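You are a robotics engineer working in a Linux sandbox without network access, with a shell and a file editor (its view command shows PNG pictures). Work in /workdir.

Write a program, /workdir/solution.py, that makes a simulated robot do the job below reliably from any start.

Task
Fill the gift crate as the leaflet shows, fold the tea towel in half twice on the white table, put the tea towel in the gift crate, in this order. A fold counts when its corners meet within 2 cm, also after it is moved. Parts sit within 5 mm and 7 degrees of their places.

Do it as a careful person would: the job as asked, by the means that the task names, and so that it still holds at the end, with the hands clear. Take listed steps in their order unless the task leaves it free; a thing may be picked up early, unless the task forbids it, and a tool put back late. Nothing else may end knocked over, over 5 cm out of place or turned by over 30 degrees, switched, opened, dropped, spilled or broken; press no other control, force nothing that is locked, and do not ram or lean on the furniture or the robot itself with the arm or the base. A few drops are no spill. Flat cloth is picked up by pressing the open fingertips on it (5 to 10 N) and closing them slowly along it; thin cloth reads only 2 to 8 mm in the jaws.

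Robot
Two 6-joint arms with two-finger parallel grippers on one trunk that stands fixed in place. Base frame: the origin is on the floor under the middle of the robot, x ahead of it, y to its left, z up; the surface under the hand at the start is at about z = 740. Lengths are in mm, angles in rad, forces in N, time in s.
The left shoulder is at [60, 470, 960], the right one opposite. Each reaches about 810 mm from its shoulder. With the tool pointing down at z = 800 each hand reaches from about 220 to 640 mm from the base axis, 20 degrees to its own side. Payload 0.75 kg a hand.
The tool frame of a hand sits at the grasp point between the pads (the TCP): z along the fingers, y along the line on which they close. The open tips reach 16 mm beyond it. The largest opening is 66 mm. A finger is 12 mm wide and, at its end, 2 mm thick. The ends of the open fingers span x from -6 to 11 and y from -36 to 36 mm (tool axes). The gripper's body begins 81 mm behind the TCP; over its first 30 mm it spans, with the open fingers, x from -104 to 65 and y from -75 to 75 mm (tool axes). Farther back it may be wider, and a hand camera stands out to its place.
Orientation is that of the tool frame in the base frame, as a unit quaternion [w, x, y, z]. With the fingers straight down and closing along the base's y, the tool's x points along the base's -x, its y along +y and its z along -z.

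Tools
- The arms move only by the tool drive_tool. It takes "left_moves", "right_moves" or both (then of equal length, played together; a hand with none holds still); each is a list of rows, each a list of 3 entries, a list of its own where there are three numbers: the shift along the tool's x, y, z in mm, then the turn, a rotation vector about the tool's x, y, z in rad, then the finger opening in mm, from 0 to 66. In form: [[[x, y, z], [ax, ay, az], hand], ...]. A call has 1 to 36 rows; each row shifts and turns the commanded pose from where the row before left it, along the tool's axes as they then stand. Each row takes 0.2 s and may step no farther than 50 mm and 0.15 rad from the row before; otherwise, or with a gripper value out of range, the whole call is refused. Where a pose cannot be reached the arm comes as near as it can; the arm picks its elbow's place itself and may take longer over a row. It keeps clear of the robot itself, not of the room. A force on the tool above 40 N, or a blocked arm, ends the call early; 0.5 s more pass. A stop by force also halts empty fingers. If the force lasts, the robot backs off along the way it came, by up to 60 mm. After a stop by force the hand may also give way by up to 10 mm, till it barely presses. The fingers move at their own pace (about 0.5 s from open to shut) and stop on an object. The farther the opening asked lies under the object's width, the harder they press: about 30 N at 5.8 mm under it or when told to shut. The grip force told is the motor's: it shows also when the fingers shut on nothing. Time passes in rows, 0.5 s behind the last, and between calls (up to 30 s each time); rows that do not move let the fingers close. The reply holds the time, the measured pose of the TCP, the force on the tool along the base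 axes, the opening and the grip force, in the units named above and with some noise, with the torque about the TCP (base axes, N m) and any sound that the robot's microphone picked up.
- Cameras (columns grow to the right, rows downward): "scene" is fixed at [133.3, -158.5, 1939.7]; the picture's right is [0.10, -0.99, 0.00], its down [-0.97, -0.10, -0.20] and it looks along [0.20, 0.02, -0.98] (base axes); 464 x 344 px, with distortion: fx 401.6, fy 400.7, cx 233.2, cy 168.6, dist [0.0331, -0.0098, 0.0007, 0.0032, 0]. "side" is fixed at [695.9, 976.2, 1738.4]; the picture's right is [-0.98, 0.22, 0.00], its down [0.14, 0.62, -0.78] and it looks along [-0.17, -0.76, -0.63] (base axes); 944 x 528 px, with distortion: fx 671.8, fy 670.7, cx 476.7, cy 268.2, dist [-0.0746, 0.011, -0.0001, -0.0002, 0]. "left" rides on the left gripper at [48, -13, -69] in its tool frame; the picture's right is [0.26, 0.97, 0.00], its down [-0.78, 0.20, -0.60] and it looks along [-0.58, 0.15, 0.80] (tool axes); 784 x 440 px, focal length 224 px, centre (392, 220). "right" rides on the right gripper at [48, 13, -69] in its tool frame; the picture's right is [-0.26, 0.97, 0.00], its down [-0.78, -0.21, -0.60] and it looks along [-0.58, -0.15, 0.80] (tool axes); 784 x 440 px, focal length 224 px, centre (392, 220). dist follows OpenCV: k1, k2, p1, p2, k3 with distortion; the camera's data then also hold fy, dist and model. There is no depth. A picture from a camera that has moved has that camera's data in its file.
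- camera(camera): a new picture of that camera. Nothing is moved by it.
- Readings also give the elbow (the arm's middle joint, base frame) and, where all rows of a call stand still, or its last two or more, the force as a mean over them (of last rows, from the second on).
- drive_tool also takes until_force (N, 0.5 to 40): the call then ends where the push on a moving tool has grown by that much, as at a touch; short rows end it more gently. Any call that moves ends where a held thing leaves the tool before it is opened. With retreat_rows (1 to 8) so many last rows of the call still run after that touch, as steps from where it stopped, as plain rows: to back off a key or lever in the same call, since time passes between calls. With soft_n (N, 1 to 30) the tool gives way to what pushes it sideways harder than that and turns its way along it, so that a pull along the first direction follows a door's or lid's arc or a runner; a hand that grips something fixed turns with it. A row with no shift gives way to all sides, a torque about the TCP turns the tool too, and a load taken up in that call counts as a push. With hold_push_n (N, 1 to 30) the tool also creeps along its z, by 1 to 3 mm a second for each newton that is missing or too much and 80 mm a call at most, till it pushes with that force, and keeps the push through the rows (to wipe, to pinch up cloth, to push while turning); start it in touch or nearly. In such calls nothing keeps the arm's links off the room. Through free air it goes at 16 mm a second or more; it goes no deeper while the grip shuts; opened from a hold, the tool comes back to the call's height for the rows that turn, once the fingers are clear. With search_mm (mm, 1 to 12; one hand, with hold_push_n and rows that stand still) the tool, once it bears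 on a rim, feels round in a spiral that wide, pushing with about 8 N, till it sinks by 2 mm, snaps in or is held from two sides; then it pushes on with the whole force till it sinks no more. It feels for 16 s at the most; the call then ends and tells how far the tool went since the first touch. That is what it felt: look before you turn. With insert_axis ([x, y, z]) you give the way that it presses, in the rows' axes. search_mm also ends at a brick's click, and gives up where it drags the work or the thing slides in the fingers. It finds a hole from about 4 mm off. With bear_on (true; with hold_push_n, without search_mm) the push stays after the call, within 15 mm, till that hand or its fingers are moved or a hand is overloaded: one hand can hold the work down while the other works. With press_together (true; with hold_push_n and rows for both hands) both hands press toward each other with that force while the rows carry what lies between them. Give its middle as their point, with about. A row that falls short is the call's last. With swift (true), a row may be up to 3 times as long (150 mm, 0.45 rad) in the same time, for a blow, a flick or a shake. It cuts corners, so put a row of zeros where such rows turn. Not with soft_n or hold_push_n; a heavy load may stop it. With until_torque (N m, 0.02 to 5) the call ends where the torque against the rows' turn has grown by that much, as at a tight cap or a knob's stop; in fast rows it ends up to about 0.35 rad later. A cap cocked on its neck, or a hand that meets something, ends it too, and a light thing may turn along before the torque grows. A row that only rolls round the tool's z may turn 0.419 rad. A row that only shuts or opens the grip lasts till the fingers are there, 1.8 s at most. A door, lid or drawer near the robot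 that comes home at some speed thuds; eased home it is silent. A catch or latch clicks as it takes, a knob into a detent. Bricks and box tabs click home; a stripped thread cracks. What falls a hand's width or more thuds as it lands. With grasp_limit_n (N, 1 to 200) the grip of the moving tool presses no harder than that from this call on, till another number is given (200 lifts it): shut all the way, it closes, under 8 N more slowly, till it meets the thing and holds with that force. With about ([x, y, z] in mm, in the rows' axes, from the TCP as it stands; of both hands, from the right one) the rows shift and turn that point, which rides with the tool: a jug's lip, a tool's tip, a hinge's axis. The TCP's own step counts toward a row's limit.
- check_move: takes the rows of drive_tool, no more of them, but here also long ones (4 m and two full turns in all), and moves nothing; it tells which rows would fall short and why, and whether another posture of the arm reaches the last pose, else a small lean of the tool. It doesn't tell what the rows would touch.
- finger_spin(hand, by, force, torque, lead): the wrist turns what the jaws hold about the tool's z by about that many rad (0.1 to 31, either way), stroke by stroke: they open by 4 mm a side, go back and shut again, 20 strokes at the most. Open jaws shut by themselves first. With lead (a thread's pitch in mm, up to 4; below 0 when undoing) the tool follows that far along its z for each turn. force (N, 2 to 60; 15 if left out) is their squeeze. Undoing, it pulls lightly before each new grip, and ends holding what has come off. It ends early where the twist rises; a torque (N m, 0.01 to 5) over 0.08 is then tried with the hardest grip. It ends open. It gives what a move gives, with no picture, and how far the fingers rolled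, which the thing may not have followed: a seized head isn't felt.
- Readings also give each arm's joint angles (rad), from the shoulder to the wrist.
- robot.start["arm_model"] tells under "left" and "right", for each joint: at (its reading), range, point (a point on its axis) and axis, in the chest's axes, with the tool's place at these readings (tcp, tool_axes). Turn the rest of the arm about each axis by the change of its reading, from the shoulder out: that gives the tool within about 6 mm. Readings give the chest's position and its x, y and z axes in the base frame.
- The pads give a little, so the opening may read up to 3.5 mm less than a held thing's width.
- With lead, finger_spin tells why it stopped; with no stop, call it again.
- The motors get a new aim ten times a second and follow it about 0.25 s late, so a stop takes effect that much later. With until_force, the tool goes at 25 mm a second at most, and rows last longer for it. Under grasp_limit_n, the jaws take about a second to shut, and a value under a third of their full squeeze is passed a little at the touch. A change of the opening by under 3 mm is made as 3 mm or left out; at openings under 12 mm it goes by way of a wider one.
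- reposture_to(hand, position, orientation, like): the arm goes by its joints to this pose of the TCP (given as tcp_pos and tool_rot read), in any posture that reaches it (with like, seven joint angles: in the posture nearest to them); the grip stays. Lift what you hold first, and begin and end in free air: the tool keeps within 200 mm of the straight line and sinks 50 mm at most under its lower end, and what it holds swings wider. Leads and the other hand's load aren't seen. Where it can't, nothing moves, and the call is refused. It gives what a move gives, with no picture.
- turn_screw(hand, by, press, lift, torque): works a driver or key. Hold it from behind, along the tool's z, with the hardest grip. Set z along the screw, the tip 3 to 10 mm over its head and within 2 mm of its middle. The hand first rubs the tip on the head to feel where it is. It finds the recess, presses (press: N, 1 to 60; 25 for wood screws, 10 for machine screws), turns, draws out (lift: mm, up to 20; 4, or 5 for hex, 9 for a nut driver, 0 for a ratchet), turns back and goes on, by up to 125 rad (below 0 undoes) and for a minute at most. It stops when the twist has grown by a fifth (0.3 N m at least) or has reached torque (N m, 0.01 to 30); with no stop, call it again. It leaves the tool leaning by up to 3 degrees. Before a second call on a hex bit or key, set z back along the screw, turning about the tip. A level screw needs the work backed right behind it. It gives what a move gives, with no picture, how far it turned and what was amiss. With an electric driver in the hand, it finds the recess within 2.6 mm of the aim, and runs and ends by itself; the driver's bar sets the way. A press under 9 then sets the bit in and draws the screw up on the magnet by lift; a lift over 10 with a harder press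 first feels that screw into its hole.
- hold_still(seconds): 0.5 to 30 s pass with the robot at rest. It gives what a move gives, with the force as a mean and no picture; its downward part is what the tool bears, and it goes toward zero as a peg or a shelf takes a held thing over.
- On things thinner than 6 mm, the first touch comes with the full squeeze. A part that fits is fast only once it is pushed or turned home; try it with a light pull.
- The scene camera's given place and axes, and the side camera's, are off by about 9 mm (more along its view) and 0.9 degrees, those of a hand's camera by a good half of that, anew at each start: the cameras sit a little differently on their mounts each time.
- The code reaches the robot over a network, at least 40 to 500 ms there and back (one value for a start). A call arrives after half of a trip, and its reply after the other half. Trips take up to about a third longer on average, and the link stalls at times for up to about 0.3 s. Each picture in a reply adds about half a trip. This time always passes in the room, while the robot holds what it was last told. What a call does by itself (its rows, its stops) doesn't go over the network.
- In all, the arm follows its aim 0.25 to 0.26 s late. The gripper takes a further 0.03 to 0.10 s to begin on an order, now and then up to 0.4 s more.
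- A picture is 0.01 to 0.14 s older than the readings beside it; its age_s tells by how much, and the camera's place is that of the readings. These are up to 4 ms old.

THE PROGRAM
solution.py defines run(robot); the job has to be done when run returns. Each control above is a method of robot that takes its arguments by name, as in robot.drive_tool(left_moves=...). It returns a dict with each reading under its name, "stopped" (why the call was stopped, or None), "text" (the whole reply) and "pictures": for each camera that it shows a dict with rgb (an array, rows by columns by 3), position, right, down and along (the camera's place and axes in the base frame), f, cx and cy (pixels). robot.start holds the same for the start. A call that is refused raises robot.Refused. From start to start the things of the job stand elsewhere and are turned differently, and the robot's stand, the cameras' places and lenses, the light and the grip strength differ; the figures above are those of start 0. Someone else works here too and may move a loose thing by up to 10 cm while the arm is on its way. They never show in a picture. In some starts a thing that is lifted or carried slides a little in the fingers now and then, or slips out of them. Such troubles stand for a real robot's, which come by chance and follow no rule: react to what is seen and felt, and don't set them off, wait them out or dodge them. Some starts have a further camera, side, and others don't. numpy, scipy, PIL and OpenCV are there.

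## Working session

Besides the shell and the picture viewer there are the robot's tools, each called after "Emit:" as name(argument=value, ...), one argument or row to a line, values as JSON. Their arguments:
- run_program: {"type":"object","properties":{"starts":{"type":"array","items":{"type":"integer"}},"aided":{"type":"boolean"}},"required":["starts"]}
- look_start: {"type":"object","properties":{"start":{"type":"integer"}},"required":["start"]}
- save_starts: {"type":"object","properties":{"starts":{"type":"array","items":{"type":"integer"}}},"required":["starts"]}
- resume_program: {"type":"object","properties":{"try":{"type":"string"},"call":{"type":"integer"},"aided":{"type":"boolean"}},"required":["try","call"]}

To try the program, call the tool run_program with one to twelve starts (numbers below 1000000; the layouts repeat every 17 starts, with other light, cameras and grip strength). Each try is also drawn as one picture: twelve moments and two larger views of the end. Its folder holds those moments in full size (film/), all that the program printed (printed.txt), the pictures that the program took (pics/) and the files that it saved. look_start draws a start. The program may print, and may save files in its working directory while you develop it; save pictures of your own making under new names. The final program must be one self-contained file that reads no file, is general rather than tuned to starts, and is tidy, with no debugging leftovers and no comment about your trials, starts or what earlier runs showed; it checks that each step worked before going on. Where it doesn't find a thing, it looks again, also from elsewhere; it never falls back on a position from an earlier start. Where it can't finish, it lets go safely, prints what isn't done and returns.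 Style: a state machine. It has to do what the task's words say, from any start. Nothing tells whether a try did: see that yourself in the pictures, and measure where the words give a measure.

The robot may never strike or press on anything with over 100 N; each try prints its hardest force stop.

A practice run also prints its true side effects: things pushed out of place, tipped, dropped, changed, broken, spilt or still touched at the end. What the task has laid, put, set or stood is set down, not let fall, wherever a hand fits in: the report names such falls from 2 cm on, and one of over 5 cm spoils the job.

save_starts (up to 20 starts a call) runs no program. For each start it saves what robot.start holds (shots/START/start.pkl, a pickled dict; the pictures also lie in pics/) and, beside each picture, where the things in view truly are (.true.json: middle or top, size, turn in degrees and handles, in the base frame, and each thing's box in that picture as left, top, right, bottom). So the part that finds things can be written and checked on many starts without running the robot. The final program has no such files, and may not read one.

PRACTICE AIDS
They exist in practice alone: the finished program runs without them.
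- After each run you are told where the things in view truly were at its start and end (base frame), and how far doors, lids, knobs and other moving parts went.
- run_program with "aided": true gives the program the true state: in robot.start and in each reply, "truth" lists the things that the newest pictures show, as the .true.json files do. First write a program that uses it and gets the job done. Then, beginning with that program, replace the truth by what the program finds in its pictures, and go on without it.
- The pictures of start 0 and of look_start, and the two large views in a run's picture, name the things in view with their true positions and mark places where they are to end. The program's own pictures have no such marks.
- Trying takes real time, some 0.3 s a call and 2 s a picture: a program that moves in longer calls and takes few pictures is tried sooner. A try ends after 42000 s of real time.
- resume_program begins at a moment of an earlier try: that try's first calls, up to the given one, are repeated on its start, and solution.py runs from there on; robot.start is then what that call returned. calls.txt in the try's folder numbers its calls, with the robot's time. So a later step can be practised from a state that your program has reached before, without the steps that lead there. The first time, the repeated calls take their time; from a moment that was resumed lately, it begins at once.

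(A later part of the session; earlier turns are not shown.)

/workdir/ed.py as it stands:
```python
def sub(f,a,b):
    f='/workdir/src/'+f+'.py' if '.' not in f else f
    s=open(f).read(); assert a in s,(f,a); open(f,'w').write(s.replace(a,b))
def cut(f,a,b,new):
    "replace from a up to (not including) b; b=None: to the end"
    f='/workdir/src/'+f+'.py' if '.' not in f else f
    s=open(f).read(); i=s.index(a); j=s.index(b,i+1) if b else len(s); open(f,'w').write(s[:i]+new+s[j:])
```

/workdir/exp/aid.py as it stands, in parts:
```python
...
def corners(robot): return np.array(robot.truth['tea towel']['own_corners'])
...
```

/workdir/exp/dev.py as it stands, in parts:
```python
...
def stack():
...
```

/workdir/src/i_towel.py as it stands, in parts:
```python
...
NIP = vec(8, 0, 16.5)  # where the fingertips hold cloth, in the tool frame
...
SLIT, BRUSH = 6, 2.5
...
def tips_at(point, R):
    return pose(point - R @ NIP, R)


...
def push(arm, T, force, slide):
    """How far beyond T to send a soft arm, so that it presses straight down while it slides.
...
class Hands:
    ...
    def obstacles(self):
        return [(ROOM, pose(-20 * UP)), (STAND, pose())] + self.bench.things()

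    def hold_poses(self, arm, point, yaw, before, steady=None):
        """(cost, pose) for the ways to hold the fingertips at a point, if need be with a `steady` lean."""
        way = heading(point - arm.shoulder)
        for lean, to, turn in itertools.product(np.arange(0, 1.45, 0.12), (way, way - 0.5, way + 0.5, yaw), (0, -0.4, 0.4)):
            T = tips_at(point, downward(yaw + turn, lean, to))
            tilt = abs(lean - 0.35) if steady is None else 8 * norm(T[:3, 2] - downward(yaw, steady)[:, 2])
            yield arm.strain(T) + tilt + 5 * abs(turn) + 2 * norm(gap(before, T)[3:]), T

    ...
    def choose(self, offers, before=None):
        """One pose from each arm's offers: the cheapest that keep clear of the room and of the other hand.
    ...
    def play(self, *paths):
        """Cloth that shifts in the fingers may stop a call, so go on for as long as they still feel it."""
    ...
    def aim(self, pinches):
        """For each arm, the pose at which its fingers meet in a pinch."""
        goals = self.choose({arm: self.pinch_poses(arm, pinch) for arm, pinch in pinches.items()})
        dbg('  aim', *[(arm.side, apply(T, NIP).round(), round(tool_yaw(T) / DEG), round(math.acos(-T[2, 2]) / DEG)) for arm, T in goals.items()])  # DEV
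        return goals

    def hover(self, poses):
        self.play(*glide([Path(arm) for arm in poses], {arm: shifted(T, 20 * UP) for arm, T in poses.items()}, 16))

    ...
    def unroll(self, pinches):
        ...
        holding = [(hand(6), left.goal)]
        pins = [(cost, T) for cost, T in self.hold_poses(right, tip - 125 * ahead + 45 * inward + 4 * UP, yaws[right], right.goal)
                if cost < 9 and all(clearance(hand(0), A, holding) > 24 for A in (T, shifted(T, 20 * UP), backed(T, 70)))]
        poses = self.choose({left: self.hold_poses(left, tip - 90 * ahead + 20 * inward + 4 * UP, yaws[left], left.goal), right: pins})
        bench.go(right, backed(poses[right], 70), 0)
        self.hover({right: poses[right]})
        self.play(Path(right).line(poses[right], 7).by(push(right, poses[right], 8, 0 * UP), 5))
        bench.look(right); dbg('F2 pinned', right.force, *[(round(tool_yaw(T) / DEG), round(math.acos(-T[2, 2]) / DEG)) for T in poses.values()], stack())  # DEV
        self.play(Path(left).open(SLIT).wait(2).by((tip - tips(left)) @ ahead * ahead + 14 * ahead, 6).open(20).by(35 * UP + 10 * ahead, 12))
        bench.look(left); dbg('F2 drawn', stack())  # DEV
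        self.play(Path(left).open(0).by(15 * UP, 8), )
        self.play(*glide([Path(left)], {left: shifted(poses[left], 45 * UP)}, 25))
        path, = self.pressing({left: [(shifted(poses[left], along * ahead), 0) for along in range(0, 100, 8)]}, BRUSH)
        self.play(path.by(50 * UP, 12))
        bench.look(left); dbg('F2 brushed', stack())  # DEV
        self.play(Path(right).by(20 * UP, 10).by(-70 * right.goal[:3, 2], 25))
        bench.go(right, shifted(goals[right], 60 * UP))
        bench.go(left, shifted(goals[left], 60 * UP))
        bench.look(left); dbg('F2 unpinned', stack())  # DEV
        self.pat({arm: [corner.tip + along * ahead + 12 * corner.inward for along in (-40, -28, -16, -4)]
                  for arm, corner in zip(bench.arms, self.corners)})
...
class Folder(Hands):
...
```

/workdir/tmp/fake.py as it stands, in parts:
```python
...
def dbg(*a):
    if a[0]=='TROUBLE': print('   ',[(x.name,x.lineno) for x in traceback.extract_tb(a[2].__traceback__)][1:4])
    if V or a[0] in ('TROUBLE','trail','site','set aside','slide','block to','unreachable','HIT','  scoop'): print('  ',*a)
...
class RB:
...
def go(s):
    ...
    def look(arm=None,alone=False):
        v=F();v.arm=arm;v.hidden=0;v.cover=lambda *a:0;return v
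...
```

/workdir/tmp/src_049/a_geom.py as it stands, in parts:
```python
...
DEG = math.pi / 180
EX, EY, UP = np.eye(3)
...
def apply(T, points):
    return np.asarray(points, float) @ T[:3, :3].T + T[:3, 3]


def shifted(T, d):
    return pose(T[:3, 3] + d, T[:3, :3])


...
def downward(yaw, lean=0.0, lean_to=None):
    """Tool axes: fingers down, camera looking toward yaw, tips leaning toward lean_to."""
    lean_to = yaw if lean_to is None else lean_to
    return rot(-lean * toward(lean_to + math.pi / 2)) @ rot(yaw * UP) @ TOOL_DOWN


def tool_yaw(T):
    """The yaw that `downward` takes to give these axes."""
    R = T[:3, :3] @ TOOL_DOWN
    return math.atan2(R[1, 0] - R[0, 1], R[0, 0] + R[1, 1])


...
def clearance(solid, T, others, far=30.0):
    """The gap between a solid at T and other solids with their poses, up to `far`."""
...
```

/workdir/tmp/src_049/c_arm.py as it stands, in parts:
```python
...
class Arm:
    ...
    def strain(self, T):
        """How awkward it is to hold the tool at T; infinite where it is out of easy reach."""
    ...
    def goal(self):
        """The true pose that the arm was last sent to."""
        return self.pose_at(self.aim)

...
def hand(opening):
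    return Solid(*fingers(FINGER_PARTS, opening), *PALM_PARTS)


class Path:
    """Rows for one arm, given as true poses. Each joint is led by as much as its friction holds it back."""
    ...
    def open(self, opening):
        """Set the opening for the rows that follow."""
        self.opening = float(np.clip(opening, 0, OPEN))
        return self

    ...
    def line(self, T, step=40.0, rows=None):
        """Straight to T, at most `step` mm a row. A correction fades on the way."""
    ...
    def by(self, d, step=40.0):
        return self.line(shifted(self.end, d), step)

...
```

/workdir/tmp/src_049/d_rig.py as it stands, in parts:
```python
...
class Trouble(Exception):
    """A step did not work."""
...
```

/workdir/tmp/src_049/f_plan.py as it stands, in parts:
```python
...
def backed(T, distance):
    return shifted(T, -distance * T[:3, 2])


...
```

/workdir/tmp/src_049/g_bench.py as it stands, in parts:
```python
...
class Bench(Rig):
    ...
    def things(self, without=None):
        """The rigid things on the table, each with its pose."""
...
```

```bash
cd /workdir; cat > exp/t1.py <<'E'
_u = Folder.unroll
def unroll(self, pinches):
    bench, left, right = self.bench, self.left, self.right
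    goals, ahead = self.aim(pinches), pinches[left].away
    tip, inward = self.corners[0].tip, np.cross(ahead, UP)
    print('goal left', tips_of(goals[left]), round(tool_yaw(goals[left])/DEG), goals[left][:3,2].round(2), 'tip', tip.round(), 'right yaw', round(self.yaws[right]/DEG))
    for lean in (0.35, 0.55, 0.75):
      R = downward(tool_yaw(goals[left]), lean)
      B = [tips_at(tip - a*ahead + 22*inward + 4*UP, R) for a in (85, 40, -10)]
      print('lean', lean, [round(left.strain(b),1) for b in B])
      for back, inw in ((125,45),(125,60),(120,75),(120,90)):
        P = tip - back*ahead + inw*inward + 4*UP
        offers = []
        for yaw, lean, to in itertools.product(np.arange(0,4)*math.pi/4, np.arange(0,1.0,.15), np.arange(0,2.1,.4)):
            T = tips_at(P, downward(yaw, lean, to)); s = right.strain(T)
            if s < 9: offers.append((s, T, yaw, lean, to))
        ok = [(s+2*l, T, y, l, to) for s,T,y,l,to in offers if clearance(hand(0), T, [(hand(6), goals[left])] + [(hand(0), b) for b in B]) > 24]
        ok.sort(key=lambda o:o[0])
        print('  ', back, inw, len(offers), len(ok), [(round(float(o[0]),1), round(o[2]/DEG), round(o[3]/DEG), round(o[4]/DEG)) for o in ok[:4]])
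    raise SystemExit
def tips_of(T): return apply(T, NIP).round()
Folder.unroll = unroll
E
for l in 6 0 4; do EXP=exp/t1.py python3 tmp/fake.py -t $l 2>&1 | tail -17; done
```

```text
   site [310.  20. 740.] 292.55130680806974 -200.36534668857013
goal left [440.  98. 744.] -79 [ 0.07 -0.35 -0.94] tip [480. 126. 740.] right yaw 90
lean 0.35 [np.float64(0.3), np.float64(0.1), np.float64(0.0)]
   125 45 99 0 []
   125 60 129 2 [(4.1, 90, 52, 46), (5.5, 135, 52, 69)]
   120 75 138 4 [(2.6, 0, 52, 92), (4.2, 90, 52, 46), (5.2, 0, 52, 46), (5.3, 135, 52, 69)]
   120 90 148 11 [(2.2, 0, 52, 115), (2.4, 90, 52, 23), (2.6, 0, 52, 92), (3.6, 135, 52, 92)]
lean 0.55 [np.float64(1.1), np.float64(0.6), np.float64(0.3)]
   125 45 99 3 [(4.0, 90, 52, 46), (5.3, 0, 52, 69), (5.8, 135, 52, 69)]
   125 60 129 8 [(2.3, 90, 52, 23), (2.6, 0, 52, 92), (3.5, 135, 52, 92), (4.0, 135, 52, 46)]
   120 75 138 13 [(2.4, 90, 52, 23), (2.6, 0, 52, 92), (2.9, 90, 52, 92), (3.5, 135, 52, 92)]
   120 90 148 20 [(2.2, 0, 52, 115), (2.2, 0, 43, 92), (2.4, 135, 52, 23), (2.4, 90, 52, 23)]
lean 0.75 [np.float64(1.5), np.float64(1.1), np.float64(0.7)]
   125 45 99 9 [(2.2, 90, 52, 23), (2.3, 45, 52, 23), (2.8, 90, 52, 92), (3.4, 135, 52, 92)]
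   125 60 129 14 [(2.3, 90, 52, 23), (2.4, 45, 52, 23), (2.6, 0, 52, 92), (2.9, 90, 52, 92)]
   120 75 138 18 [(2.3, 90, 43, 92), (2.4, 90, 52, 23), (2.4, 135, 52, 23), (2.4, 90, 34, 46)]
   120 90 148 27 [(1.6, 90, 34, 92), (2.0, 90, 43, 23), (2.0, 135, 43, 23), (2.0, 45, 43, 23)]
   site [ 260. -100.  740.] 233.96179403673304 -341.6990864880413
goal left [413. -22. 745.] -90 [ 0.   -0.56 -0.83] tip [453.   6. 740.] right yaw 101
lean 0.35 [np.float64(0.0), np.float64(0.5), np.float64(2.0)]
   125 45 159 1 [(4.9, 90, 52, 69)]
   125 60 158 4 [(2.7, 90, 52, 23), (3.8, 135, 52, 46), (4.3, 0, 52, 46), (4.8, 90, 52, 69)]
   120 75 157 7 [(2.6, 0, 52, 92), (2.8, 90, 52, 23), (3.8, 135, 52, 46), (4.1, 90, 52, 46)]
   120 90 152 12 [(2.2, 0, 52, 115), (2.6, 0, 52, 92), (2.8, 90, 52, 23), (3.5, 135, 52, 92)]
lean 0.55 [np.float64(0.4), np.float64(0.2), np.float64(0.8)]
   125 45 159 9 [(2.7, 90, 52, 23), (2.7, 0, 52, 92), (3.7, 135, 52, 92), (3.7, 135, 52, 46)]
   125 60 158 18 [(2.2, 0, 52, 115), (2.4, 0, 43, 92), (2.7, 0, 52, 92), (2.7, 135, 52, 23)]
   120 75 157 25 [(1.8, 0, 43, 115), (2.2, 0, 52, 115), (2.2, 45, 52, 115), (2.3, 0, 43, 92)]
   120 90 152 33 [(1.4, 0, 34, 115), (1.8, 0, 43, 115), (2.0, 0, 34, 92), (2.2, 0, 52, 115)]
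lean 0.75 [np.float64(0.9), np.float64(0.6), np.float64(0.4)]
   125 45 159 23 [(2.3, 90, 43, 23), (2.6, 135, 52, 23), (2.7, 90, 52, 23), (2.7, 0, 52, 92)]
   125 60 158 30 [(1.8, 0, 43, 115), (2.2, 0, 52, 115), (2.2, 90, 52, 0), (2.2, 45, 52, 115)]
   120 75 157 38 [(1.8, 0, 43, 115), (2.0, 0, 34, 92), (2.2, 0, 52, 115), (2.2, 45, 52, 115)]
   120 90 152 50 [(1.2, 0, 17, 69), (1.4, 0, 34, 115), (1.8, 135, 26, 23), (1.8, 135, 34, 115)]
   slide [0. 4. 0.] 93.0 None
goal left [413.  78. 744.] -79 [ 0.07 -0.35 -0.94] tip [453. 106. 740.] right yaw 90
lean 0.35 [np.float64(0.4), np.float64(0.1), np.float64(0.0)]
   125 45 138 0 []
   125 60 159 2 [(3.9, 90, 52, 46), (5.2, 135, 52, 69)]
   120 75 158 4 [(2.7, 0, 52, 92), (4.0, 90, 52, 46), (4.7, 0, 52, 46), (5.0, 135, 52, 69)]
   120 90 158 11 [(2.2, 0, 52, 115), (2.5, 90, 52, 23), (2.7, 0, 52, 92), (3.8, 135, 52, 46)]
lean 0.55 [np.float64(1.4), np.float64(0.9), np.float64(0.4)]
   125 45 138 3 [(3.8, 90, 52, 46), (5.1, 0, 52, 69), (5.5, 135, 52, 69)]
   125 60 159 8 [(2.3, 90, 52, 23), (2.8, 0, 52, 92), (3.7, 135, 52, 46), (3.9, 90, 52, 46)]
   120 75 158 12 [(2.4, 90, 52, 23), (2.7, 0, 52, 92), (3.1, 90, 52, 92), (3.8, 135, 52, 46)]
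   120 90 158 20 [(2.2, 0, 52, 115), (2.4, 0, 43, 92), (2.4, 135, 52, 23), (2.5, 90, 52, 23)]
lean 0.75 [np.float64(1.8), np.float64(1.4), np.float64(0.9)]
   125 45 138 9 [(2.3, 90, 52, 23), (2.4, 45, 52, 23), (3.1, 90, 52, 92), (3.7, 135, 52, 46)]
   125 60 159 14 [(2.3, 90, 52, 23), (2.5, 45, 52, 23), (2.8, 0, 52, 92), (3.1, 90, 52, 92)]
   120 75 158 17 [(2.4, 135, 52, 23), (2.4, 90, 52, 23), (2.5, 45, 52, 23), (2.6, 90, 43, 92)]
   120 90 158 28 [(1.9, 90, 34, 92), (2.0, 90, 43, 23), (2.0, 135, 43, 23), (2.1, 45, 43, 23)]
```

```bash
cd /workdir; ./e.sh <<'E'
cut('i_towel', "        holding = [(hand(6), left.goal)]\n", "        bench.go(right, backed(poses[right], 70), 0)\n", '''        stroke = tips_at(tip - 85 * ahead + 22 * inward + 4 * UP, downward(tool_yaw(left.goal), 0.6))
        busy = [(hand(6), left.goal), (hand(0), stroke)]
        pins = [(cost, T) for cost, T in self.hold_poses(right, tip - 125 * ahead + 62 * inward + 4 * UP, yaws[right], right.goal)
                if cost < 12 and all(clearance(hand(0), A, busy) > 24 for A in (T, shifted(T, 20 * UP), backed(T, 70)))]
        poses = self.choose({left: [(0, stroke)], right: pins})
''')
E
cat e.sh; sed -n 259,270p src/i_towel.py; python3 tmp/fake.py -t 0 4 6 2>&1 | tail
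```

```text
#!/bin/bash
cd /workdir; (echo "from ed import *"; cat) > tmp/e.py; PYTHONPATH=.:$PYTHONPATH python3 tmp/e.py
        [self.bench.look(arm) for arm in goals]; dbg('F2 set', *[g6(gap(arm.goal, arm.pose)) for arm in goals], *own(), stack())  # DEV
        tip, inward, yaws, self.yaws = self.corners[0].tip, np.cross(ahead, UP), self.yaws, {}
        self.play(Path(right).open(30).by(13 * ahead, 7).by(24 * ahead + 14 * UP, 9).by(55 * UP, 20))
        stroke = tips_at(tip - 85 * ahead + 22 * inward + 4 * UP, downward(tool_yaw(left.goal), 0.6))
        busy = [(hand(6), left.goal), (hand(0), stroke)]
        pins = [(cost, T) for cost, T in self.hold_poses(right, tip - 125 * ahead + 62 * inward + 4 * UP, yaws[right], right.goal)
                if cost < 12 and all(clearance(hand(0), A, busy) > 24 for A in (T, shifted(T, 20 * UP), backed(T, 70)))]
        poses = self.choose({left: [(0, stroke)], right: pins})
        bench.go(right, backed(poses[right], 70), 0)
        self.hover({right: poses[right]})
        self.play(Path(right).line(poses[right], 7).by(push(right, poses[right], 8, 0 * UP), 5))
        bench.look(right); dbg('F2 pinned', right.force, *[(round(tool_yaw(T) / DEG), round(math.acos(-T[2, 2]) / DEG)) for T in poses.values()], stack())  # DEV
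   slide [  0.   108.78   0.  ] 93.0 None
Stopped, because in step SECOND_FOLD the hands cannot get there. Not done: the towel is not folded and in the crate; the crate is not back in its place.
4 SECOND_FOLD sim 406 cpu 14
   site [310.  20. 740.] 292.55130680806974 -200.36534668857013
    [('second_fold', 645), ('fold', 593), ('unroll', 266)]
   TROUBLE SECOND_FOLD the hands cannot get there
    [('second_fold', 645), ('fold', 593), ('unroll', 266)]
   TROUBLE SECOND_FOLD the hands cannot get there
Stopped, because in step SECOND_FOLD the hands cannot get there. Not done: the towel is not folded and in the crate.
6 SECOND_FOLD sim 370 cpu 14
```

```bash
cd /workdir; grep -n "def cheapest" -A6 src/a_geom.py; python3 - <<'E'
import sys; sys.path.insert(0,'/workdir')
from ed import *
cut('i_towel', "        busy = [(hand(6), left.goal), (hand(0), stroke)]\n", "        self.play(Path(left).open(SLIT)", '''        busy = [(hand(6), left.goal), (hand(0), stroke)] + bench.things()
        pins = sorted(self.hold_poses(right, tip - 125 * ahead + 62 * inward + 4 * UP, yaws[right], right.goal), key=lambda pin: pin[0])
        for cost, pin in pins:
            if cost < math.inf and all(clearance(hand(0), T, busy) > 24 for T in (pin, shifted(pin, 20 * UP), backed(pin, 70))):
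                break
        else:
            raise Trouble("the hands cannot get there")
        bench.go(right, backed(pin, 70), 0)
        self.hover({right: pin})
        self.play(Path(right).line(pin, 7).by(push(right, pin, 8, 0 * UP), 5))
        bench.look(right); dbg('F2 pinned', right.force, cost, *[(round(tool_yaw(T) / DEG), round(math.acos(-T[2, 2]) / DEG)) for T in (stroke, pin)], stack())  # DEV
''')
sub('i_towel', "shifted(poses[left], 45 * UP)", "shifted(stroke, 45 * UP)")
sub('i_towel', "shifted(poses[left], along * ahead)", "shifted(stroke, along * ahead)")
E
sed -n 259,290p src/i_towel.py; python3 tmp/fake.py -t 0 4 6 2>&1 | tail
```

```text
        [self.bench.look(arm) for arm in goals]; dbg('F2 set', *[g6(gap(arm.goal, arm.pose)) for arm in goals], *own(), stack())  # DEV
        tip, inward, yaws, self.yaws = self.corners[0].tip, np.cross(ahead, UP), self.yaws, {}
        self.play(Path(right).open(30).by(13 * ahead, 7).by(24 * ahead + 14 * UP, 9).by(55 * UP, 20))
        stroke = tips_at(tip - 85 * ahead + 22 * inward + 4 * UP, downward(tool_yaw(left.goal), 0.6))
        busy = [(hand(6), left.goal), (hand(0), stroke)] + bench.things()
        pins = sorted(self.hold_poses(right, tip - 125 * ahead + 62 * inward + 4 * UP, yaws[right], right.goal), key=lambda pin: pin[0])
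        for cost, pin in pins:
            if cost < math.inf and all(clearance(hand(0), T, busy) > 24 for T in (pin, shifted(pin, 20 * UP), backed(pin, 70))):
                break
        else:
            raise Trouble("the hands cannot get there")
        bench.go(right, backed(pin, 70), 0)
        self.hover({right: pin})
        self.play(Path(right).line(pin, 7).by(push(right, pin, 8, 0 * UP), 5))
        bench.look(right); dbg('F2 pinned', right.force, cost, *[(round(tool_yaw(T) / DEG), round(math.acos(-T[2, 2]) / DEG)) for T in (stroke, pin)], stack())  # DEV
        self.play(Path(left).open(SLIT).wait(2).by((tip - tips(left)) @ ahead * ahead + 14 * ahead, 6).open(20).by(35 * UP + 10 * ahead, 12))
        bench.look(left); dbg('F2 drawn', stack())  # DEV
        self.play(Path(left).open(0).by(15 * UP, 8), )
        self.play(*glide([Path(left)], {left: shifted(stroke, 45 * UP)}, 25))
        path, = self.pressing({left: [(shifted(stroke, along * ahead), 0) for along in range(0, 100, 8)]}, BRUSH)
        self.play(path.by(50 * UP, 12))
        bench.look(left); dbg('F2 brushed', stack())  # DEV
        self.play(Path(right).by(20 * UP, 10).by(-70 * right.goal[:3, 2], 25))
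        bench.go(right, shifted(goals[right], 60 * UP))
        bench.go(left, shifted(goals[left], 60 * UP))
        bench.look(left); dbg('F2 unpinned', stack())  # DEV
        self.pat({arm: [corner.tip + along * ahead + 12 * corner.inward for along in (-40, -28, -16, -4)]
                  for arm, corner in zip(bench.arms, self.corners)})

    def shove(self, places, spots):
        """Slide the flat towel through some places, with each hand's fingertips pressed on a spot of it."""
        track = places[:1]
   HIT SECOND_FOLD -11 None
   HIT SECOND_FOLD -4 None
   HIT SECOND_FOLD -9 None
   slide [  0.   108.78   0.  ] 93.0 None
   slide [ 0. -4.  0.] 93.0 None
The crate is filled, and the folded towel lies in it.
4 DONE sim 273 cpu 8
   site [310.  20. 740.] 292.55130680806974 -200.36534668857013
The crate is filled, and the folded towel lies in it.
6 DONE sim 250 cpu 8
```

```bash
cd /workdir; grep -n "cheapest" src/*.py | head -3; for l in 0 4; do python3 tmp/fake.py -t -v $l 2>&1 | grep -A60 "== SECOND_FOLD" | grep -v "off\|drew\|route" | cut -c1-150 | head -40; done
```

```text
src/f_plan.py:91:def cheapest(options):
src/f_plan.py:113:            best = cheapest([best, (cost + 4 * ramp(room, 12, 1) ** 2, turned)])
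src/f_plan.py:137:            best = cheapest([best] + [(crowding + cost + taker.strain(T @ tool) + taker.strain(backed(T @ tool, 60)) / 3,
   == SECOND_FOLD
   F2 low [212, 212] 0
   F2 bite 40.00707558977351
   F2 bite 40.00707558977359
     aim ('left', array([395., -22., 745.]), -90, 34) ('right', array([ 395., -174.,  744.]), 79, 14)
     aim ('left', array([413., -22., 745.]), -90, 34) ('right', array([ 413., -174.,  744.]), 79, 14)
   F2 set [-0. -0.  0.  0. -0.  0.] [ 0.  0. -0.  0. -0. -0.] [0. 0. 0.] 0
     hit right 10 12 -9 [271. -78. 822.] []
     hit right 11 12 -16 [269. -79. 803.] []
   HIT SECOND_FOLD -16 None
     hit right 0 4 -14 [281. -73. 797.] []
     hit right 1 4 -2 [292. -67. 790.] []
   HIT SECOND_FOLD -14 None
   F2 pinned [0.  0.4 0.7] 3.3305812454673993 (-90, 34) (101, 48) 0
   F2 drawn 0
   F2 brushed 0
     hit right 3 5 -12 [282. -75. 800.] []
     hit right 4 5 -14 [267. -83. 815.] []
   HIT SECOND_FOLD -14 None
   F2 unpinned 0
     patted 2 2 [0. 0. 0.] 0
   FOLDED [150. 210.] [0. 0. 0.] 0
   == TAKE_FOLDED
     brink [ 378. -204.  740.] 0.0
     aim ('right', array([ 378., -156.,  744.]), 17, 7)
     pressed (2, 0.1, array([-2., -4., -7.]), 1) [0. 0. 0.]
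     lifted [2] [0. 0. 0.]
   == STOW
   TOW 0
   TOW 0
   TOW 0
   TOW 0
   IN [ 469.  443. -740.] 0
     aim ('right', array([ 464., -541.,  752.]), 16, 7)
     opened [-0.  0.  0. -0. -0. -0.] [0. 0. 0.] 0
   STOWED [ 469.  443. -740.] 0
   == INSPECT
   inspect 1 [ 469.34  443.26 -740.  ] [ 469.34  443.26 -740.  ] [0, 0, 0, 0, 0, 0, 0]
   == RETURN_CRATE
The crate is filled, and the folded towel lies in it.
   == SECOND_FOLD
   F2 low [212, 212] 0
   F2 bite 40.007075589773535
   F2 bite 40.00707558977351
     aim ('left', array([395.,  78., 744.]), -79, 21) ('right', array([395., -74., 744.]), 90, 28)
     aim ('left', array([413.,  78., 744.]), -79, 21) ('right', array([413., -74., 744.]), 90, 28)
   F2 set [ 0. -0. -0. -0.  0. -0.] [0. 0. 0. 0. 0. 0.] [0. 0. 0.] 0
     hit right 7 10 -3 [273.  15. 824.] []
     hit right 8 10 -9 [273.  15. 811.] []
     hit right 9 10 -11 [273.  15. 805.] []
   HIT SECOND_FOLD -11 None
     hit right 0 4 -4 [284.  23. 798.] []
   HIT SECOND_FOLD -4 None
   F2 pinned [0.  0.4 0.7] 2.924590325759473 (-79, 34) (90, 48) 0
   F2 drawn 0
   F2 brushed 0
     hit right 3 5 -5 [285.  19. 798.] []
     hit right 4 5 -9 [270.   9. 814.] []
   HIT SECOND_FOLD -9 None
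   F2 unpinned 0
     patted 2 2 [0. 0. 0.] 0
   FOLDED [150. 210.] [0. 0. 0.] 0
   == TAKE_FOLDED
     brink [ 378. -104.  740.] 0.0
     aim ('right', array([378., -56., 744.]), 17, 7)
     pressed (2, 0.1, array([-2., -5., -9.]), 1) [0. 0. 0.]
     lifted [2] [0. 0. 0.]
   == STOW
   TOW 0
   TOW 0
   TOW 0
   TOW 0
   IN [ 400.  403. -740.] 0
     aim ('right', array([ 456., -440.,  752.]), 20, 7)
     opened [ 0. -0.  0. -0.  0.  0.] [0. 0. 0.] 0
   STOWED [ 400.  403. -740.] 0
   == INSPECT
   inspect 1 [ 400.4  402.6 -740. ] [ 400.4  402.6 -740. ] [0, 0, 0, 0, 0, 0, 0]
   == RETURN_CRATE
   slide [  0.   108.78   0.  ] 93.0 None
```

```bash
cd /workdir; cat src/f_plan.py; cat src/g_bench.py
```

```text
# --------------------------------------------------------------------------
# The parts of the crate as the leaflet shows them, and the ways to hold them
# --------------------------------------------------------------------------

ROUND = [level((0, 0, 0), k * math.pi / 12) for k in range(24)]
QUARTERS, TWOFOLD = ROUND[::6], ROUND[::12]


class Grip:
    """A tool pose in a part's frame, with the fingertips `depth` beyond a point of the part."""

    def __init__(self, point, yaw, lean, width, cost=0.0, final=True, depth=6.0):
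        R = downward(yaw * DEG, lean * DEG)
        self.tool = pose(point - R @ (TIP - depth * UP), R)
        self.width, self.cost, self.final = width, cost, final
        self.wide, self.ajar = min(OPEN, width + 30), width + 7

    def fits(self, width):
        return max(self.width - 4.5, 1.2) < width < self.width + 1.3


def lying_grips(model, points, yaws, width, depth):
    """Grips for a part that lies on its side, at points above the table under its middle."""
    grips = [Grip(point, yaw, lean, width, 2 + abs(lean - 15) / 30, False, depth)
             for point, yaw, lean in itertools.product(points, yaws, (-15, 10, 35, 52))]
    for grip in grips:
        grip.tool, grip.wide = inv(model.lying) @ grip.tool, min(OPEN, width + 22)
    return grips


class Part:
    """`home` is its place in the crate, reached from `entry` mm above; `turns` leave it looking the same."""

    def __init__(self, name, model, home, entry, turns, grips, wobble=0.012):
        self.name, self.model, self.entry, self.turns = name, model, entry, turns
        self.wobble = wobble  # how far it may lean in its place
        self.home = pose(at_height(home, Crate.FLOOR))
        self.grips = [grip for grip in grips if clearance(hand(grip.width + 4), grip.tool, [(model, pose())]) > 0.5]
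        self.pose = None  # where it stands, if that is known
        self.last = None  # where it was before it went astray
        self.arm = self.grip = self.in_hand = None
        self.packed, self.retries = False, 0


def leaflet_parts():
    """The divider first, then the jars, then the spoon and the dipper."""
    leans = (-15, 0, 15, 25, 35, 45)
    divider = [Grip((x, 0, 31), 0, lean, 6, abs(lean - 10) / 30 - x / 6, depth=4) for lean in leans for x in (0, -30)]
    divider += [Grip((x, 0, 28), 0, lean, 6, abs(x) / 30, final=False) for x, lean in
                [*itertools.product((-55, -70, -85), (35, 45, 55)), (-100, 25), (70, -35), (85, -20), (100, 0)]]
    jar = [Grip((0, 0, z), 0, lean, 44, abs(lean - 10) / 30 + z / 20) for lean in leans[1:] + (55,) for z in (42, 50)]
    shaft = [(z, lean) for z in (47, 53) for lean in (45, 55, 65, 90)]
    spoon = [Grip((0, 0, 86), 0, lean, 4, abs(lean - 30) / 20) for lean in leans]
    spoon += [Grip((0, 0, 88), 90, lean, 20, 5 + abs(lean - 25) / 30) for lean in leans]
    spoon += [Grip((0, 0, z), yaw, lean, 7, 1 + abs(yaw - 90) / 60) for z, lean in shaft for yaw in range(0, 180, 15)]
    dipper = [Grip((0, 0, 86), 0, lean, 19, abs(lean - 30) / 20) for lean in leans]
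    dipper += [Grip((0, 0, z), 0, lean, 7, 1.0, final=False) for z, lean in shaft]
    divider += lying_grips(DIVIDER, [(x, 0, 3) for x in (-75, 0, 75)], (0, 180), 42, 3)
    jar += lying_grips(JARS["red"], [(0, 0, 22.5)], (90, -90), 44, 7)
    spoon += lying_grips(SPOON, [(0, y, 3.5) for y in (15, -5)], (90, -90), 7, 3.5)
    dipper += lying_grips(DIPPER, [(0, 5, 6.5)], (90, -90), 7, 5)
    return ([Part("divider", DIVIDER, (0, Crate.SLOT), 34, TWOFOLD, divider)]
            + [Part(colour + " jar", JARS[colour], bay, 42, ROUND, jar) for colour, bay in Crate.BAYS.items()]
            + [Part("spoon", SPOON, Crate.SOCKETS["spoon"], 28, TWOFOLD, spoon, 0.04),
               Part("dipper", DIPPER, Crate.SOCKETS["dipper"], 28, ROUND, dipper, 0.04)])


# --------------------------------------------------------------------------
# Choosing grips and ways that keep clear of everything
# --------------------------------------------------------------------------

# The table, the robot's own stand, the wall and its shelf.
ROOM = Solid(box((100, -1100, 600), (900, 600, TABLE)), box((-200, -800, 600), (160, 800, 852)),
             box((815, -1100, 600), (950, 1100, 1500)), box((470, -1100, 1380), (950, 1100, 1500)))
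STAND = Solid(box((-200, -800, 600), (165, 800, 865)))
MEETINGS = [vec(400, 0, 880), vec(360, -50, 880), vec(360, 50, 880)]


def backed(T, distance):
    return shifted(T, -distance * T[:3, 2])


def reachable(arm, T, d):
    """T shifted by d, or by as much of it as is in reach."""
    ends = [shifted(T, share * d) for share in (1, 0.7, 0.4)]
    return next((end for end in ends if arm.strain(end) < math.inf), ends[-1])


def cheapest(options):
    """The option whose first entry, its cost, is least."""
    return min(options, key=lambda option: option[0], default=(math.inf, None))


def access(arm, part, T, grip, opening, obstacles):
    """The cost of the easiest way to reach a part at T with a grip, and the part's pose turned to suit it."""
    options = []
    for turned in (T @ turn for turn in part.turns):
        tool = turned @ grip.tool
        cost = arm.strain(tool) if apply(tool, hand(opening).points)[:, 2].min() > TABLE - 4 else math.inf
        if cost < math.inf:
            cost += (arm.strain(shifted(tool, (part.entry + 20) * UP)) + arm.strain(backed(tool, 50))) / 3
            options.append((cost + grip.cost, turned))
    best = (math.inf, None)
    for cost, turned in sorted(options, key=lambda option: option[0]):
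        if cost >= best[0]:
            break
        tool = turned @ grip.tool
        room = min(clearance(hand(width), backed(tool, distance), obstacles, 12)
                   for width, distance in ((opening, 0), (opening, 25), (OPEN, 65)))
        if room > 1:
            best = cheapest([best, (cost + 4 * ramp(room, 12, 1) ** 2, turned)])
    return best


def accesses(arm, part, T, obstacles, placing):
    """(cost, grip, turned pose) for each grip with which the part can be picked at T, or placed there."""
    found = [(*access(arm, part, T, grip, grip.ajar if placing else grip.wide, obstacles), grip)
             for grip in part.grips if grip.final or not placing]
    return sorted(((cost, grip, turned) for cost, turned, grip in found if cost < math.inf), key=lambda o: o[0])


def meeting(part, giver, held, taker, grip):
    """The cost of passing the part from the grip `held` to `grip`, its pose for that, and the taker's turn."""
    best = (math.inf, None, None)
    tilts = [(0, pose())] + [(1.5, pose(R=rot(0.8 * np.cross(UP, held.tool[:3, 2]))))] * int(abs(held.tool[2, 2]) < 0.6)
    places = [(cost + giver.strain(T @ held.tool) + giver.strain(backed(T @ held.tool, 50)) / 3, T)
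              for cost, tilt in tilts for T in (pose(point) @ turn @ tilt for point in MEETINGS for turn in ROUND)]
    places = [(cost, T) for cost, T in places if cost < 3 and (T @ held.tool)[2, 2] < 0.05]
    for turn in part.turns[::2 if part.turns is ROUND else 1]:
        tool = turn @ grip.tool
        room = min(clearance(hand(grip.wide), backed(tool, coming), [(hand(held.wide), backed(held.tool, leaving))])
                   for coming, leaving in ((50, 0), (0, 0), (0, 25), (0, 50)))
        if room > 12:
            crowding = 3 * ramp(room, 30, 12) ** 2
            best = cheapest([best] + [(crowding + cost + taker.strain(T @ tool) + taker.strain(backed(T @ tool, 60)) / 3,
                                       T, turn) for cost, T in places if crowding + cost < best[0]])
    return best


def handover(part, giver, picks, taker, placings):
    """The cheapest (cost, pick, placing, meeting pose, turn) that joins a pick with a placing."""
    best = (math.inf, None)
    pairs = sorted(itertools.product(picks, placings), key=lambda pair: pair[0][0] + pair[1][0])
    for pick, placing in pairs:
        if pick[0] + placing[0] + 1.5 >= best[0]:
            break
        if norm(apply(pick[1].tool, TIP) - apply(placing[1].tool, TIP)) > 25:
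            cost, T, turn = meeting(part, giver, pick[1], taker, placing[1])
            best = cheapest([best, (cost + pick[0] + placing[0], pick, placing, T, turn)])
    return best


def route(arm, T, opening, load, obstacles):
    """A path to T, lifted as far as is needed to pass the obstacles. `load` is the part in the hand."""
    shape = hand(round(max(arm.width, opening)))

    def room(tool):
        carried = [(shape, tool)] + ([] if load is None else [(load.model, tool @ load.in_hand)])
        return np.array([min(clearance(*body, [obstacle], 22) for body in carried) for obstacle in obstacles])

    def raised(tool, z):
        inward = unit(at_height(arm.shoulder - tool[:3, 3], 0))
        lifted = [shifted(tool, (z - tool[2, 3]) * (UP + slope * inward)) for slope in (0, 0.4, 1)]
        return next((above for above in lifted if z > tool[2, 3] and arm.strain(above) < math.inf), tool)
    start = arm.goal
    enough, options = np.minimum(room(start), room(T)) - 2, []
    for lift in (0, 25, 50, 85, 130, 200):
        z = min(start[2, 3], T[2, 3]) + lift
        stops = [start, raised(start, z), raised(T, z), T]
        least = np.min([room(tool) for A, B in zip(stops, stops[1:]) for tool in arm.between(A, B, 30)], 0)
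        lack = (np.maximum(enough - least, 0) * (1 + 9 * ramp(least, 12, 0))).sum()
        options.append((lack + lift / 12, stops))
        if lack < 2:
            break
    dbg('  route', arm.side, [round(o[0]) for o in options]) if len(options) > 1 else 0  # DEV
    stops, path = cheapest(options)[1], Path(arm).open(opening)
    for A, B in zip(stops, stops[1:]):
        if A is not B:
            path.swing(B, 100 if load is None else 60)
    return path


def side_look(arm, tool, obstacles):
    """A pose from which the hand's camera sees what lies between the fingertips at `tool` from one side."""
    def cost(T):
        return arm.strain(T) + 20 * ramp(clearance(hand(OPEN), T, obstacles), 25, 5)
    poses = [backed(tool @ pose(TIP, rot(angle * EX)) @ pose(-TIP), 95) for angle in (-0.55, 0.55)]
    least, T = cheapest((cost(T), T) for T in poses)
    return T if least < 12 else None


def gaze(arm, point, distance, yaw=0.0, lean=0.25):
    """A pose from which the hand's camera sees a point past the fingers; yaw counts from the arm's own way."""
    options, way = [], heading(point - arm.shoulder)
    for more_lean, less_yaw in itertools.product((0, 0.15, -0.15, 0.3, 0.45, 0.6, 0.75), (1, 0.5, 0)):
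        R = downward(way + yaw * less_yaw, lean + more_lean)
        T = pose(point - R @ (vec(48, 0, -69) + distance * unit((-0.2, 0, 1))), R)
        options.append((arm.strain(T) + 3 * abs(more_lean) + 2 * (1 - less_yaw) + 9 * ramp(T[2, 3], 880, 840), T))
    cost, T = cheapest(options)
    return T if cost < 9 or distance > 700 else gaze(arm, point, distance + 60, yaw, lean)


# --------------------------------------------------------------------------
# The bench: what stands where, and moving and looking among it
# --------------------------------------------------------------------------

WORK_AREA, CELL = ((190, -680), (810, 520)), 3.0
FLOOR = floor_plan(*WORK_AREA, CELL, TABLE)


def near(T, reach):
    return T[:2, 3] - reach, T[:2, 3] + reach


def at_floor(grid, points):
    """The values under points of a grid that is laid out like FLOOR."""
    return sample(grid, (np.asarray(points) - FLOOR[0, 0])[:, 1::-1] / CELL)


def standing(T, z=TABLE):
    return level(at_height(T[:3, 3], z), heading(T[:3, 0]))


def table_edges(view):
    """Where the white table ends toward the robot, and on the left."""
    light = np.nan_to_num(view.read(view.shades.min(-1), FLOOR), nan=-3)
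    x, y = FLOOR[:, 0, 0], FLOOR[0, :, 1]
    along_x = np.percentile(light[:, abs(y) < 330], 70, axis=1)
    along_y = np.percentile(light[abs(x - 460) < 150], 70, axis=0)
    rise, fall = (ndimage.gaussian_filter1d(np.exp(profile), 2, order=1) for profile in (along_x, along_y))
    return x[(rise * (x < 340)).argmax()], y[(fall * (y > 250)).argmin()]


class Bench(Rig):
    def __init__(self, robot):
        super().__init__(robot)
        self.parts = leaflet_parts()
        self.marks = {}  # model: landmark, for the things that stand still
        self.fixtures = {}  # model: pose, for the holder, the leaflet and the block
        self.heap = None  # the room that the crumpled towel takes up
        self.edges = None  # the table's near x and its left y

    @property
    def crate(self):
        return self.marks[CRATE].pose

    def other(self, arm):
        return self.left if arm is self.right else self.right

    def nearest(self, point):
        return self.left if point[1] > 0 else self.right

    def resting(self, model, T):
        """The pose near T in which a thing stands or lies on the table or the crate's floor; T if it leans on something."""
        middle = model.high * UP / 2
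        ground = TABLE + Crate.FLOOR * (abs(apply(inv(self.crate) @ T, middle)[:2]).max() < Crate.INNER)
        flat = level(at_height(apply(T, middle), ground), heading(T[:3, 2]) + math.pi / 2) @ model.lying
        for still in (standing(T, ground), flat):
            if still[:3, 2] @ T[:3, 2] > 0.98 and norm(apply(still, middle) - apply(T, middle)) < 7:
                return still
        return T

    def forget(self, part):
        """The part, with its stand, no longer serves as a landmark."""
        self.marks = {model: mark for model, mark in self.marks.items() if part.model not in model.members}

    def load(self, arm):
        return next((part for part in self.parts if part.arm is arm), None)

    def things(self, without=None):
        """The rigid things on the table, each with its pose."""
        found = list(self.fixtures.items())
        found += [(part.model, part.pose) for part in self.parts
                  if part.pose is not None and part is not without and not part.packed]
        if CRATE in self.marks:
            found += [(CRATE, self.crate)] + [(part.model, self.crate @ part.home) for part in self.parts if part.packed]
        return found

    def obstacles(self, without=None):
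        return [(ROOM, pose(-5 * UP))] + self.things(without)

    def surroundings(self, arm):
        """All that an arm has to pass: the obstacles, the towel, and the other arm with its load."""
        other = self.other(arm)
        found, load = self.obstacles() + [(hand(round(other.width)), other.pose)], self.load(other)
        found += [(Solid(other.parts()[-2]), pose())]
        found += [] if self.heap is None else [(self.heap, pose())]
        return found + ([] if load is None else [(load.model, other.pose @ load.in_hand)])

    def free_space(self, things):
        """For each point of FLOOR, how far it is from these things and from the table's edges."""
        free = ((FLOOR[..., 0] > self.edges[0]) & (FLOOR[..., 1] < self.edges[1])).astype(np.uint8)
        for solid, T in things:
            cells = (apply(T, solid.points) - FLOOR[0, 0])[:, 1::-1] / CELL
            cv2.fillConvexPoly(free, cv2.convexHull(cells.round().astype(np.int32)), 0)
        return ndimage.distance_transform_edt(free) * CELL

    def way(self, arm, T, opening=None):
        return route(arm, T, arm.opening if opening is None else opening, self.load(arm), self.surroundings(arm))

    def go(self, arm, T, opening=None):
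        self.move(self.way(arm, T, opening))

    def aside(self, arm):
        """The way to a place where the arm covers nothing."""
        return self.way(arm, pose((280, 690 * arm.outward, 990), downward(0.3 * arm.outward)))

    def park(self):
        self.move(*map(self.aside, self.arms))

    def make_way(self, arm, T, reach):
        if norm(arm.pose[:3, 3] - T[:3, 3]) < reach:
            self.move(self.aside(arm))

    def squeeze(self, arm, opening):
        self.move(Path(arm).open(opening).wait(1))

    def withdraw(self, arm, d, step=12.0):
        """Go straight by d, as far as that is in reach."""
        self.move(Path(arm).line(reachable(arm, arm.goal, d), step))

    def peek(self, arm, point, distance, yaw=0.0, lean=0.25):
        self.go(arm, gaze(arm, point, distance, yaw, lean), OPEN)
        return self.look(arm)

    def mark(self, model, view, fit):
        self.marks[model] = self.survey.landmark(fit.pose)
        self.sighted(view, self.marks[model], fit)

    def recognise(self, view, model, shift=4.0, turn=0.015):
        """Look for a standing thing where it was, and learn from it. Tells whether it shows there."""
        pivot = None if view.arm is None else pose(view.arm.pose[:3, 3])
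        fit = model.fit(view, self.marks[model].pose, shift, turn, pivot)
        seen = fit.merit > 0.5 and fit.used.mean() > (0.15 if model is CRATE else 0.5)
        dbg('  rec', view.arm and view.arm.side, model.colour, len(model.parts), fit.count, fit.merit, g6(fit.x)) if fit.count else 0  # DEV
        if seen:
            self.sighted(view, self.marks[model], fit)
        return seen

    def observe(self, view, first=None):
        """Learn from all the standing things in a view, beginning with one that may be far off."""
        if view.arm is not None and view.arm.width > 50:
            self.seat_camera(view)
        if first is None or self.recognise(view, first, 7.0, 0.035):
            for model in [model for model in self.marks if model is not first]:
                self.recognise(view, model)

    def search(self, find, arm=None, last=None):
        """Look for a thing where it was last, then from above, then from all around.

        Yields view and fit of each sighting.
        """
        def views():
            if arm is not None:
                yield self.peek(arm, at_height(last[:3, 3], TABLE), 330), near(last, 150)
            self.park()
            yield self.look(), WORK_AREA
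            for x, y in itertools.product((620, 380), (330, 110, -110, -330, -550)):
                seeker, other = self.arms if y > 0 else self.arms[::-1]
                if not self.load(seeker):
                    self.move(self.aside(other))
                    yield self.peek(seeker, vec(x, y, TABLE), 380), near(pose((x, y, 0)), 230)
        for view, area in views():
            fit = find(view, *area)
            dbg('  search', view.arm and view.arm.side, fit and fit.merit, fit and fit.pose[:3, 3])  # DEV
            if fit is not None:
                yield view, fit
        raise Trouble("it is nowhere to be seen")

    def acquire(self, arm, model, find, distance):
        """First sight of a landmark by a hand whose camera may still be off by some degrees."""
        place = self.marks[model].pose
        for yaw, lean in ((0, 0.1), (0.5, 0.3), (-0.5, 0.3)):
            view = self.peek(arm, place[:3, 3], distance, yaw, lean)
            rough = find(view, *near(place, 90))
            guesses = [place]
            if rough is not None:
                turn = wrap(heading(rough.pose[:3, 0]) - heading(place[:3, 0]), math.pi / 2)
                guesses.append(level(rough.pose[:3, 3], heading(place[:3, 0]) + turn))
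            fit = max((model.fit(view, guess, shift, 0.05, pose(pivot[:3, 3])) for guess in guesses
                       for shift, pivot in ((18, arm.pose), (10, guess))), key=lambda fit: fit.merit)
            dbg('  acquire', arm.side, rough and rough.merit, fit.count, fit.merit, g6(fit.x))  # DEV
            if fit.merit > 0.45 and fit.used.mean() > 0.4:
                return view, fit
        raise Trouble("the hand's camera does not show it")

    def locate_crate(self):
        """Find the crate and which way it faces, and calibrate the right arm on it."""
        def weigh(view, fit):
            pivot = None if view.arm is None else pose(view.arm.pose[:3, 3])
            first = fit.pose @ QUARTERS[-round(heading((inv(mark.first) @ fit.pose)[:3, 0]) / (math.pi / 2))]
            fits = [CRATE.fit(view, first @ turn, 2, 0.008, pivot) for turn in QUARTERS]
            best = max(fits, key=lambda fit: fit.merit)
            dbg('  crate', fit.count, [round(f.merit, 2) for f in fits], g6(fit.x))  # DEV
            if best.merit > 0.5:
                self.sighted(view, mark, best)
            merits[:] += [fit.merit for fit in fits]
            mark.turn = QUARTERS[merits.argmax()]
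        self.marks.pop(CRATE, None)
        view, fit = next(self.search(find_crate))
        mark, merits = self.survey.landmark(fit.pose), np.zeros(4)
        self.marks[CRATE] = mark
        weigh(view, fit)
        weigh(*self.acquire(self.right, CRATE, find_crate, 330))
        for distance, yaw, lean in ((280, 0.7, 0.5), (250, 1.6, 0.1), (250, -0.6, -0.1), (220, -1.5, 0.5)):
            view = self.peek(self.right, self.crate[:3, 3], distance, yaw, lean)
            self.seat_camera(view)
            weigh(view, CRATE.fit(view, self.crate, 7, 0.035, pose(self.right.pose[:3, 3])))

    def follow_crate(self):
        """See from above whether the crate has been moved."""
        self.park()
        view, before = self.masked(self.look()), self.crate
        fit = find_crate(view, *near(before, 130))
        if fit is not None:
            turned = min((fit.pose @ turn for turn in QUARTERS), key=lambda T: norm(gap(before, T)[3:]))
            dbg('  follow', g6(gap(before, turned)))  # DEV
            if norm(gap(before, turned) * (1, 1, 0, 0, 0, 150)) > 8:
                self.mark(CRATE, view, CRATE.fit(view, standing(turned), (4, 4, 1), 0.012))

    def masked(self, view, without=None, models=()):
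        """The view with all the parts hidden that are packed or held, and the things of some models."""
        view = copy.copy(view)
        placed = [apply(T, piece) for model, T in self.things() if model in models for piece in model.parts]
        for part in self.parts:
            if part is not without and (part.packed or part.arm is not None):
                T = self.crate @ part.home if part.packed else part.arm.pose @ part.in_hand
                placed += [apply(T, piece) for piece in part.model.parts]
        view.hidden = view.hidden | view.cover(placed, 1 if models else 3)
        return view

    def towel_pixels(self, view):
        """The largest patches of red checks in a view, as a mask."""
        jars = view.cover([apply(T, model.points) for model, T in self.things() if model in JARS.values()], 3)
        red = (view.shades @ vec(1, -1.8, 0.8) > 0.11) & (view.shades[..., 0] > -1.9) & (view.hidden | jars == 0)
        labels, count = ndimage.label(red, np.ones((3, 3)))
        sizes = np.r_[0, np.bincount(labels.ravel())[1:]]
        return (ndimage.binary_fill_holes((sizes > max(150, sizes.max() / 6))[labels]) > view.hidden).astype(np.uint8)

    def towel_points(self, view, area=WORK_AREA, cell=CELL, z=TABLE + 2):
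        """The points of a level grid that the towel covers."""
        plan = floor_plan(*area, cell, z)
        return plan[sample(255 * self.towel_pixels(view), view.project(plan)) > 127]

    def look_at_crate(self, arm):
        """A view of the crate, in which it lies exactly where it is thought to stand. Follows it if it has slid."""
        view = self.look(arm)
        bare = self.masked(view)
        fit = CRATE.fit(bare, self.crate, (4, 4, 2), 0.012, pose(arm.pose[:3, 3]))
        dbg('  crate', arm.side, fit.count, fit.merit, g6(fit.x))  # DEV
        if fit.count >= 15 and fit.score > 0.38:
            if arm is self.right and (norm(fit.x[:2]) > 2.5 or abs(fit.x[5]) > 0.012):
                self.mark(CRATE, bare, fit)
            else:
                self.sighted(bare, self.marks[CRATE], fit)
            view.T = bare.T if arm is self.right else self.crate @ inv(fit.pose) @ bare.T
        elif fit.count >= 15 and arm is self.right:
            raise Trouble("the crate is not where it was")
        return view

    def check_load(self, part, *views):
        """Make sure that the hand still holds the part, and measure how."""
        arm = part.arm
        if not part.grip.fits(arm.width):
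            raise Trouble("it is not in the fingers")
        belief = Belief(arm.pose @ part.in_hand, (2, 0.6, 2), (0.015, 0.05, 0.015), arm.pose @ pose(TIP - 6 * UP))
        for view in views or [self.look(arm)]:
            fit = part.model.refit(self.masked(view, part), belief, self.crate if views else None)
            dbg('  load', view.arm.side, part.name, arm.width, fit.count, fit.merit, g6(fit.x), 'err', err(part, fit.pose), rel_err(self, part, fit.pose))  # DEV
            if fit.merit > 0.35:
                belief = fit
        part.in_hand = inv(arm.pose) @ belief.pose
```

```bash
cd /workdir; python3 - <<'E'
import sys; sys.path.insert(0,'/workdir')
from ed import *
sub('i_towel', "        busy = [(hand(6), left.goal), (hand(0), stroke)] + bench.things()\n", "        busy = [(hand(6), left.goal), (hand(0), stroke)]\n")
sub('i_towel', "            if cost < math.inf and all(clearance(hand(0), T, busy) > 24 for T in (pin, shifted(pin, 20 * UP), backed(pin, 70))):\n", """            above = backed(shifted(pin, 30 * UP), 25)
            if cost < math.inf and all(clearance(hand(0), T, busy) > 24 and clearance(hand(0), T, self.obstacles()) > 12
                                       for T in (pin, shifted(pin, 20 * UP), above)):
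""")
sub('i_towel', "bench.go(right, backed(pin, 70), 0)", "bench.go(right, above, 0)")
sub('i_towel', "self.play(Path(right).by(20 * UP, 10).by(-70 * right.goal[:3, 2], 25))", "self.play(Path(right).by(20 * UP, 10).line(above, 20))")
E
python3 tmp/fake.py -t 0 1 2 3 4 5 6 7 8 2>&1 | grep -v "slide\|site\|The crate is" > tmp/o1.txt & python3 tmp/fake.py -t 9 10 11 12 13 14 15 16 2>&1 | grep -v "slide\|site\|The crate is" > tmp/o2.txt; wait; cat tmp/o1.txt tmp/o2.txt
```

```text
0 DONE sim 249 cpu 7
1 DONE sim 275 cpu 7
   HIT MAKE_ROOM -4 None
2 DONE sim 269 cpu 8
3 DONE sim 253 cpu 8
4 DONE sim 271 cpu 8
   HIT MAKE_ROOM -5 None
5 DONE sim 279 cpu 8
6 DONE sim 249 cpu 8
   HIT MAKE_ROOM -4 None
   HIT RETURN_CRATE -19 None
7 DONE sim 278 cpu 7
   HIT MAKE_ROOM -4 None
8 DONE sim 271 cpu 8
9 DONE sim 247 cpu 7
10 DONE sim 249 cpu 7
   HIT MAKE_ROOM -4 None
11 DONE sim 274 cpu 7
   HIT RETURN_CRATE -4 None
12 DONE sim 271 cpu 8
13 DONE sim 249 cpu 9
14 DONE sim 246 cpu 8
   HIT RETURN_CRATE -19 None
15 DONE sim 279 cpu 8
   HIT MAKE_ROOM -4 None
16 DONE sim 273 cpu 8
```

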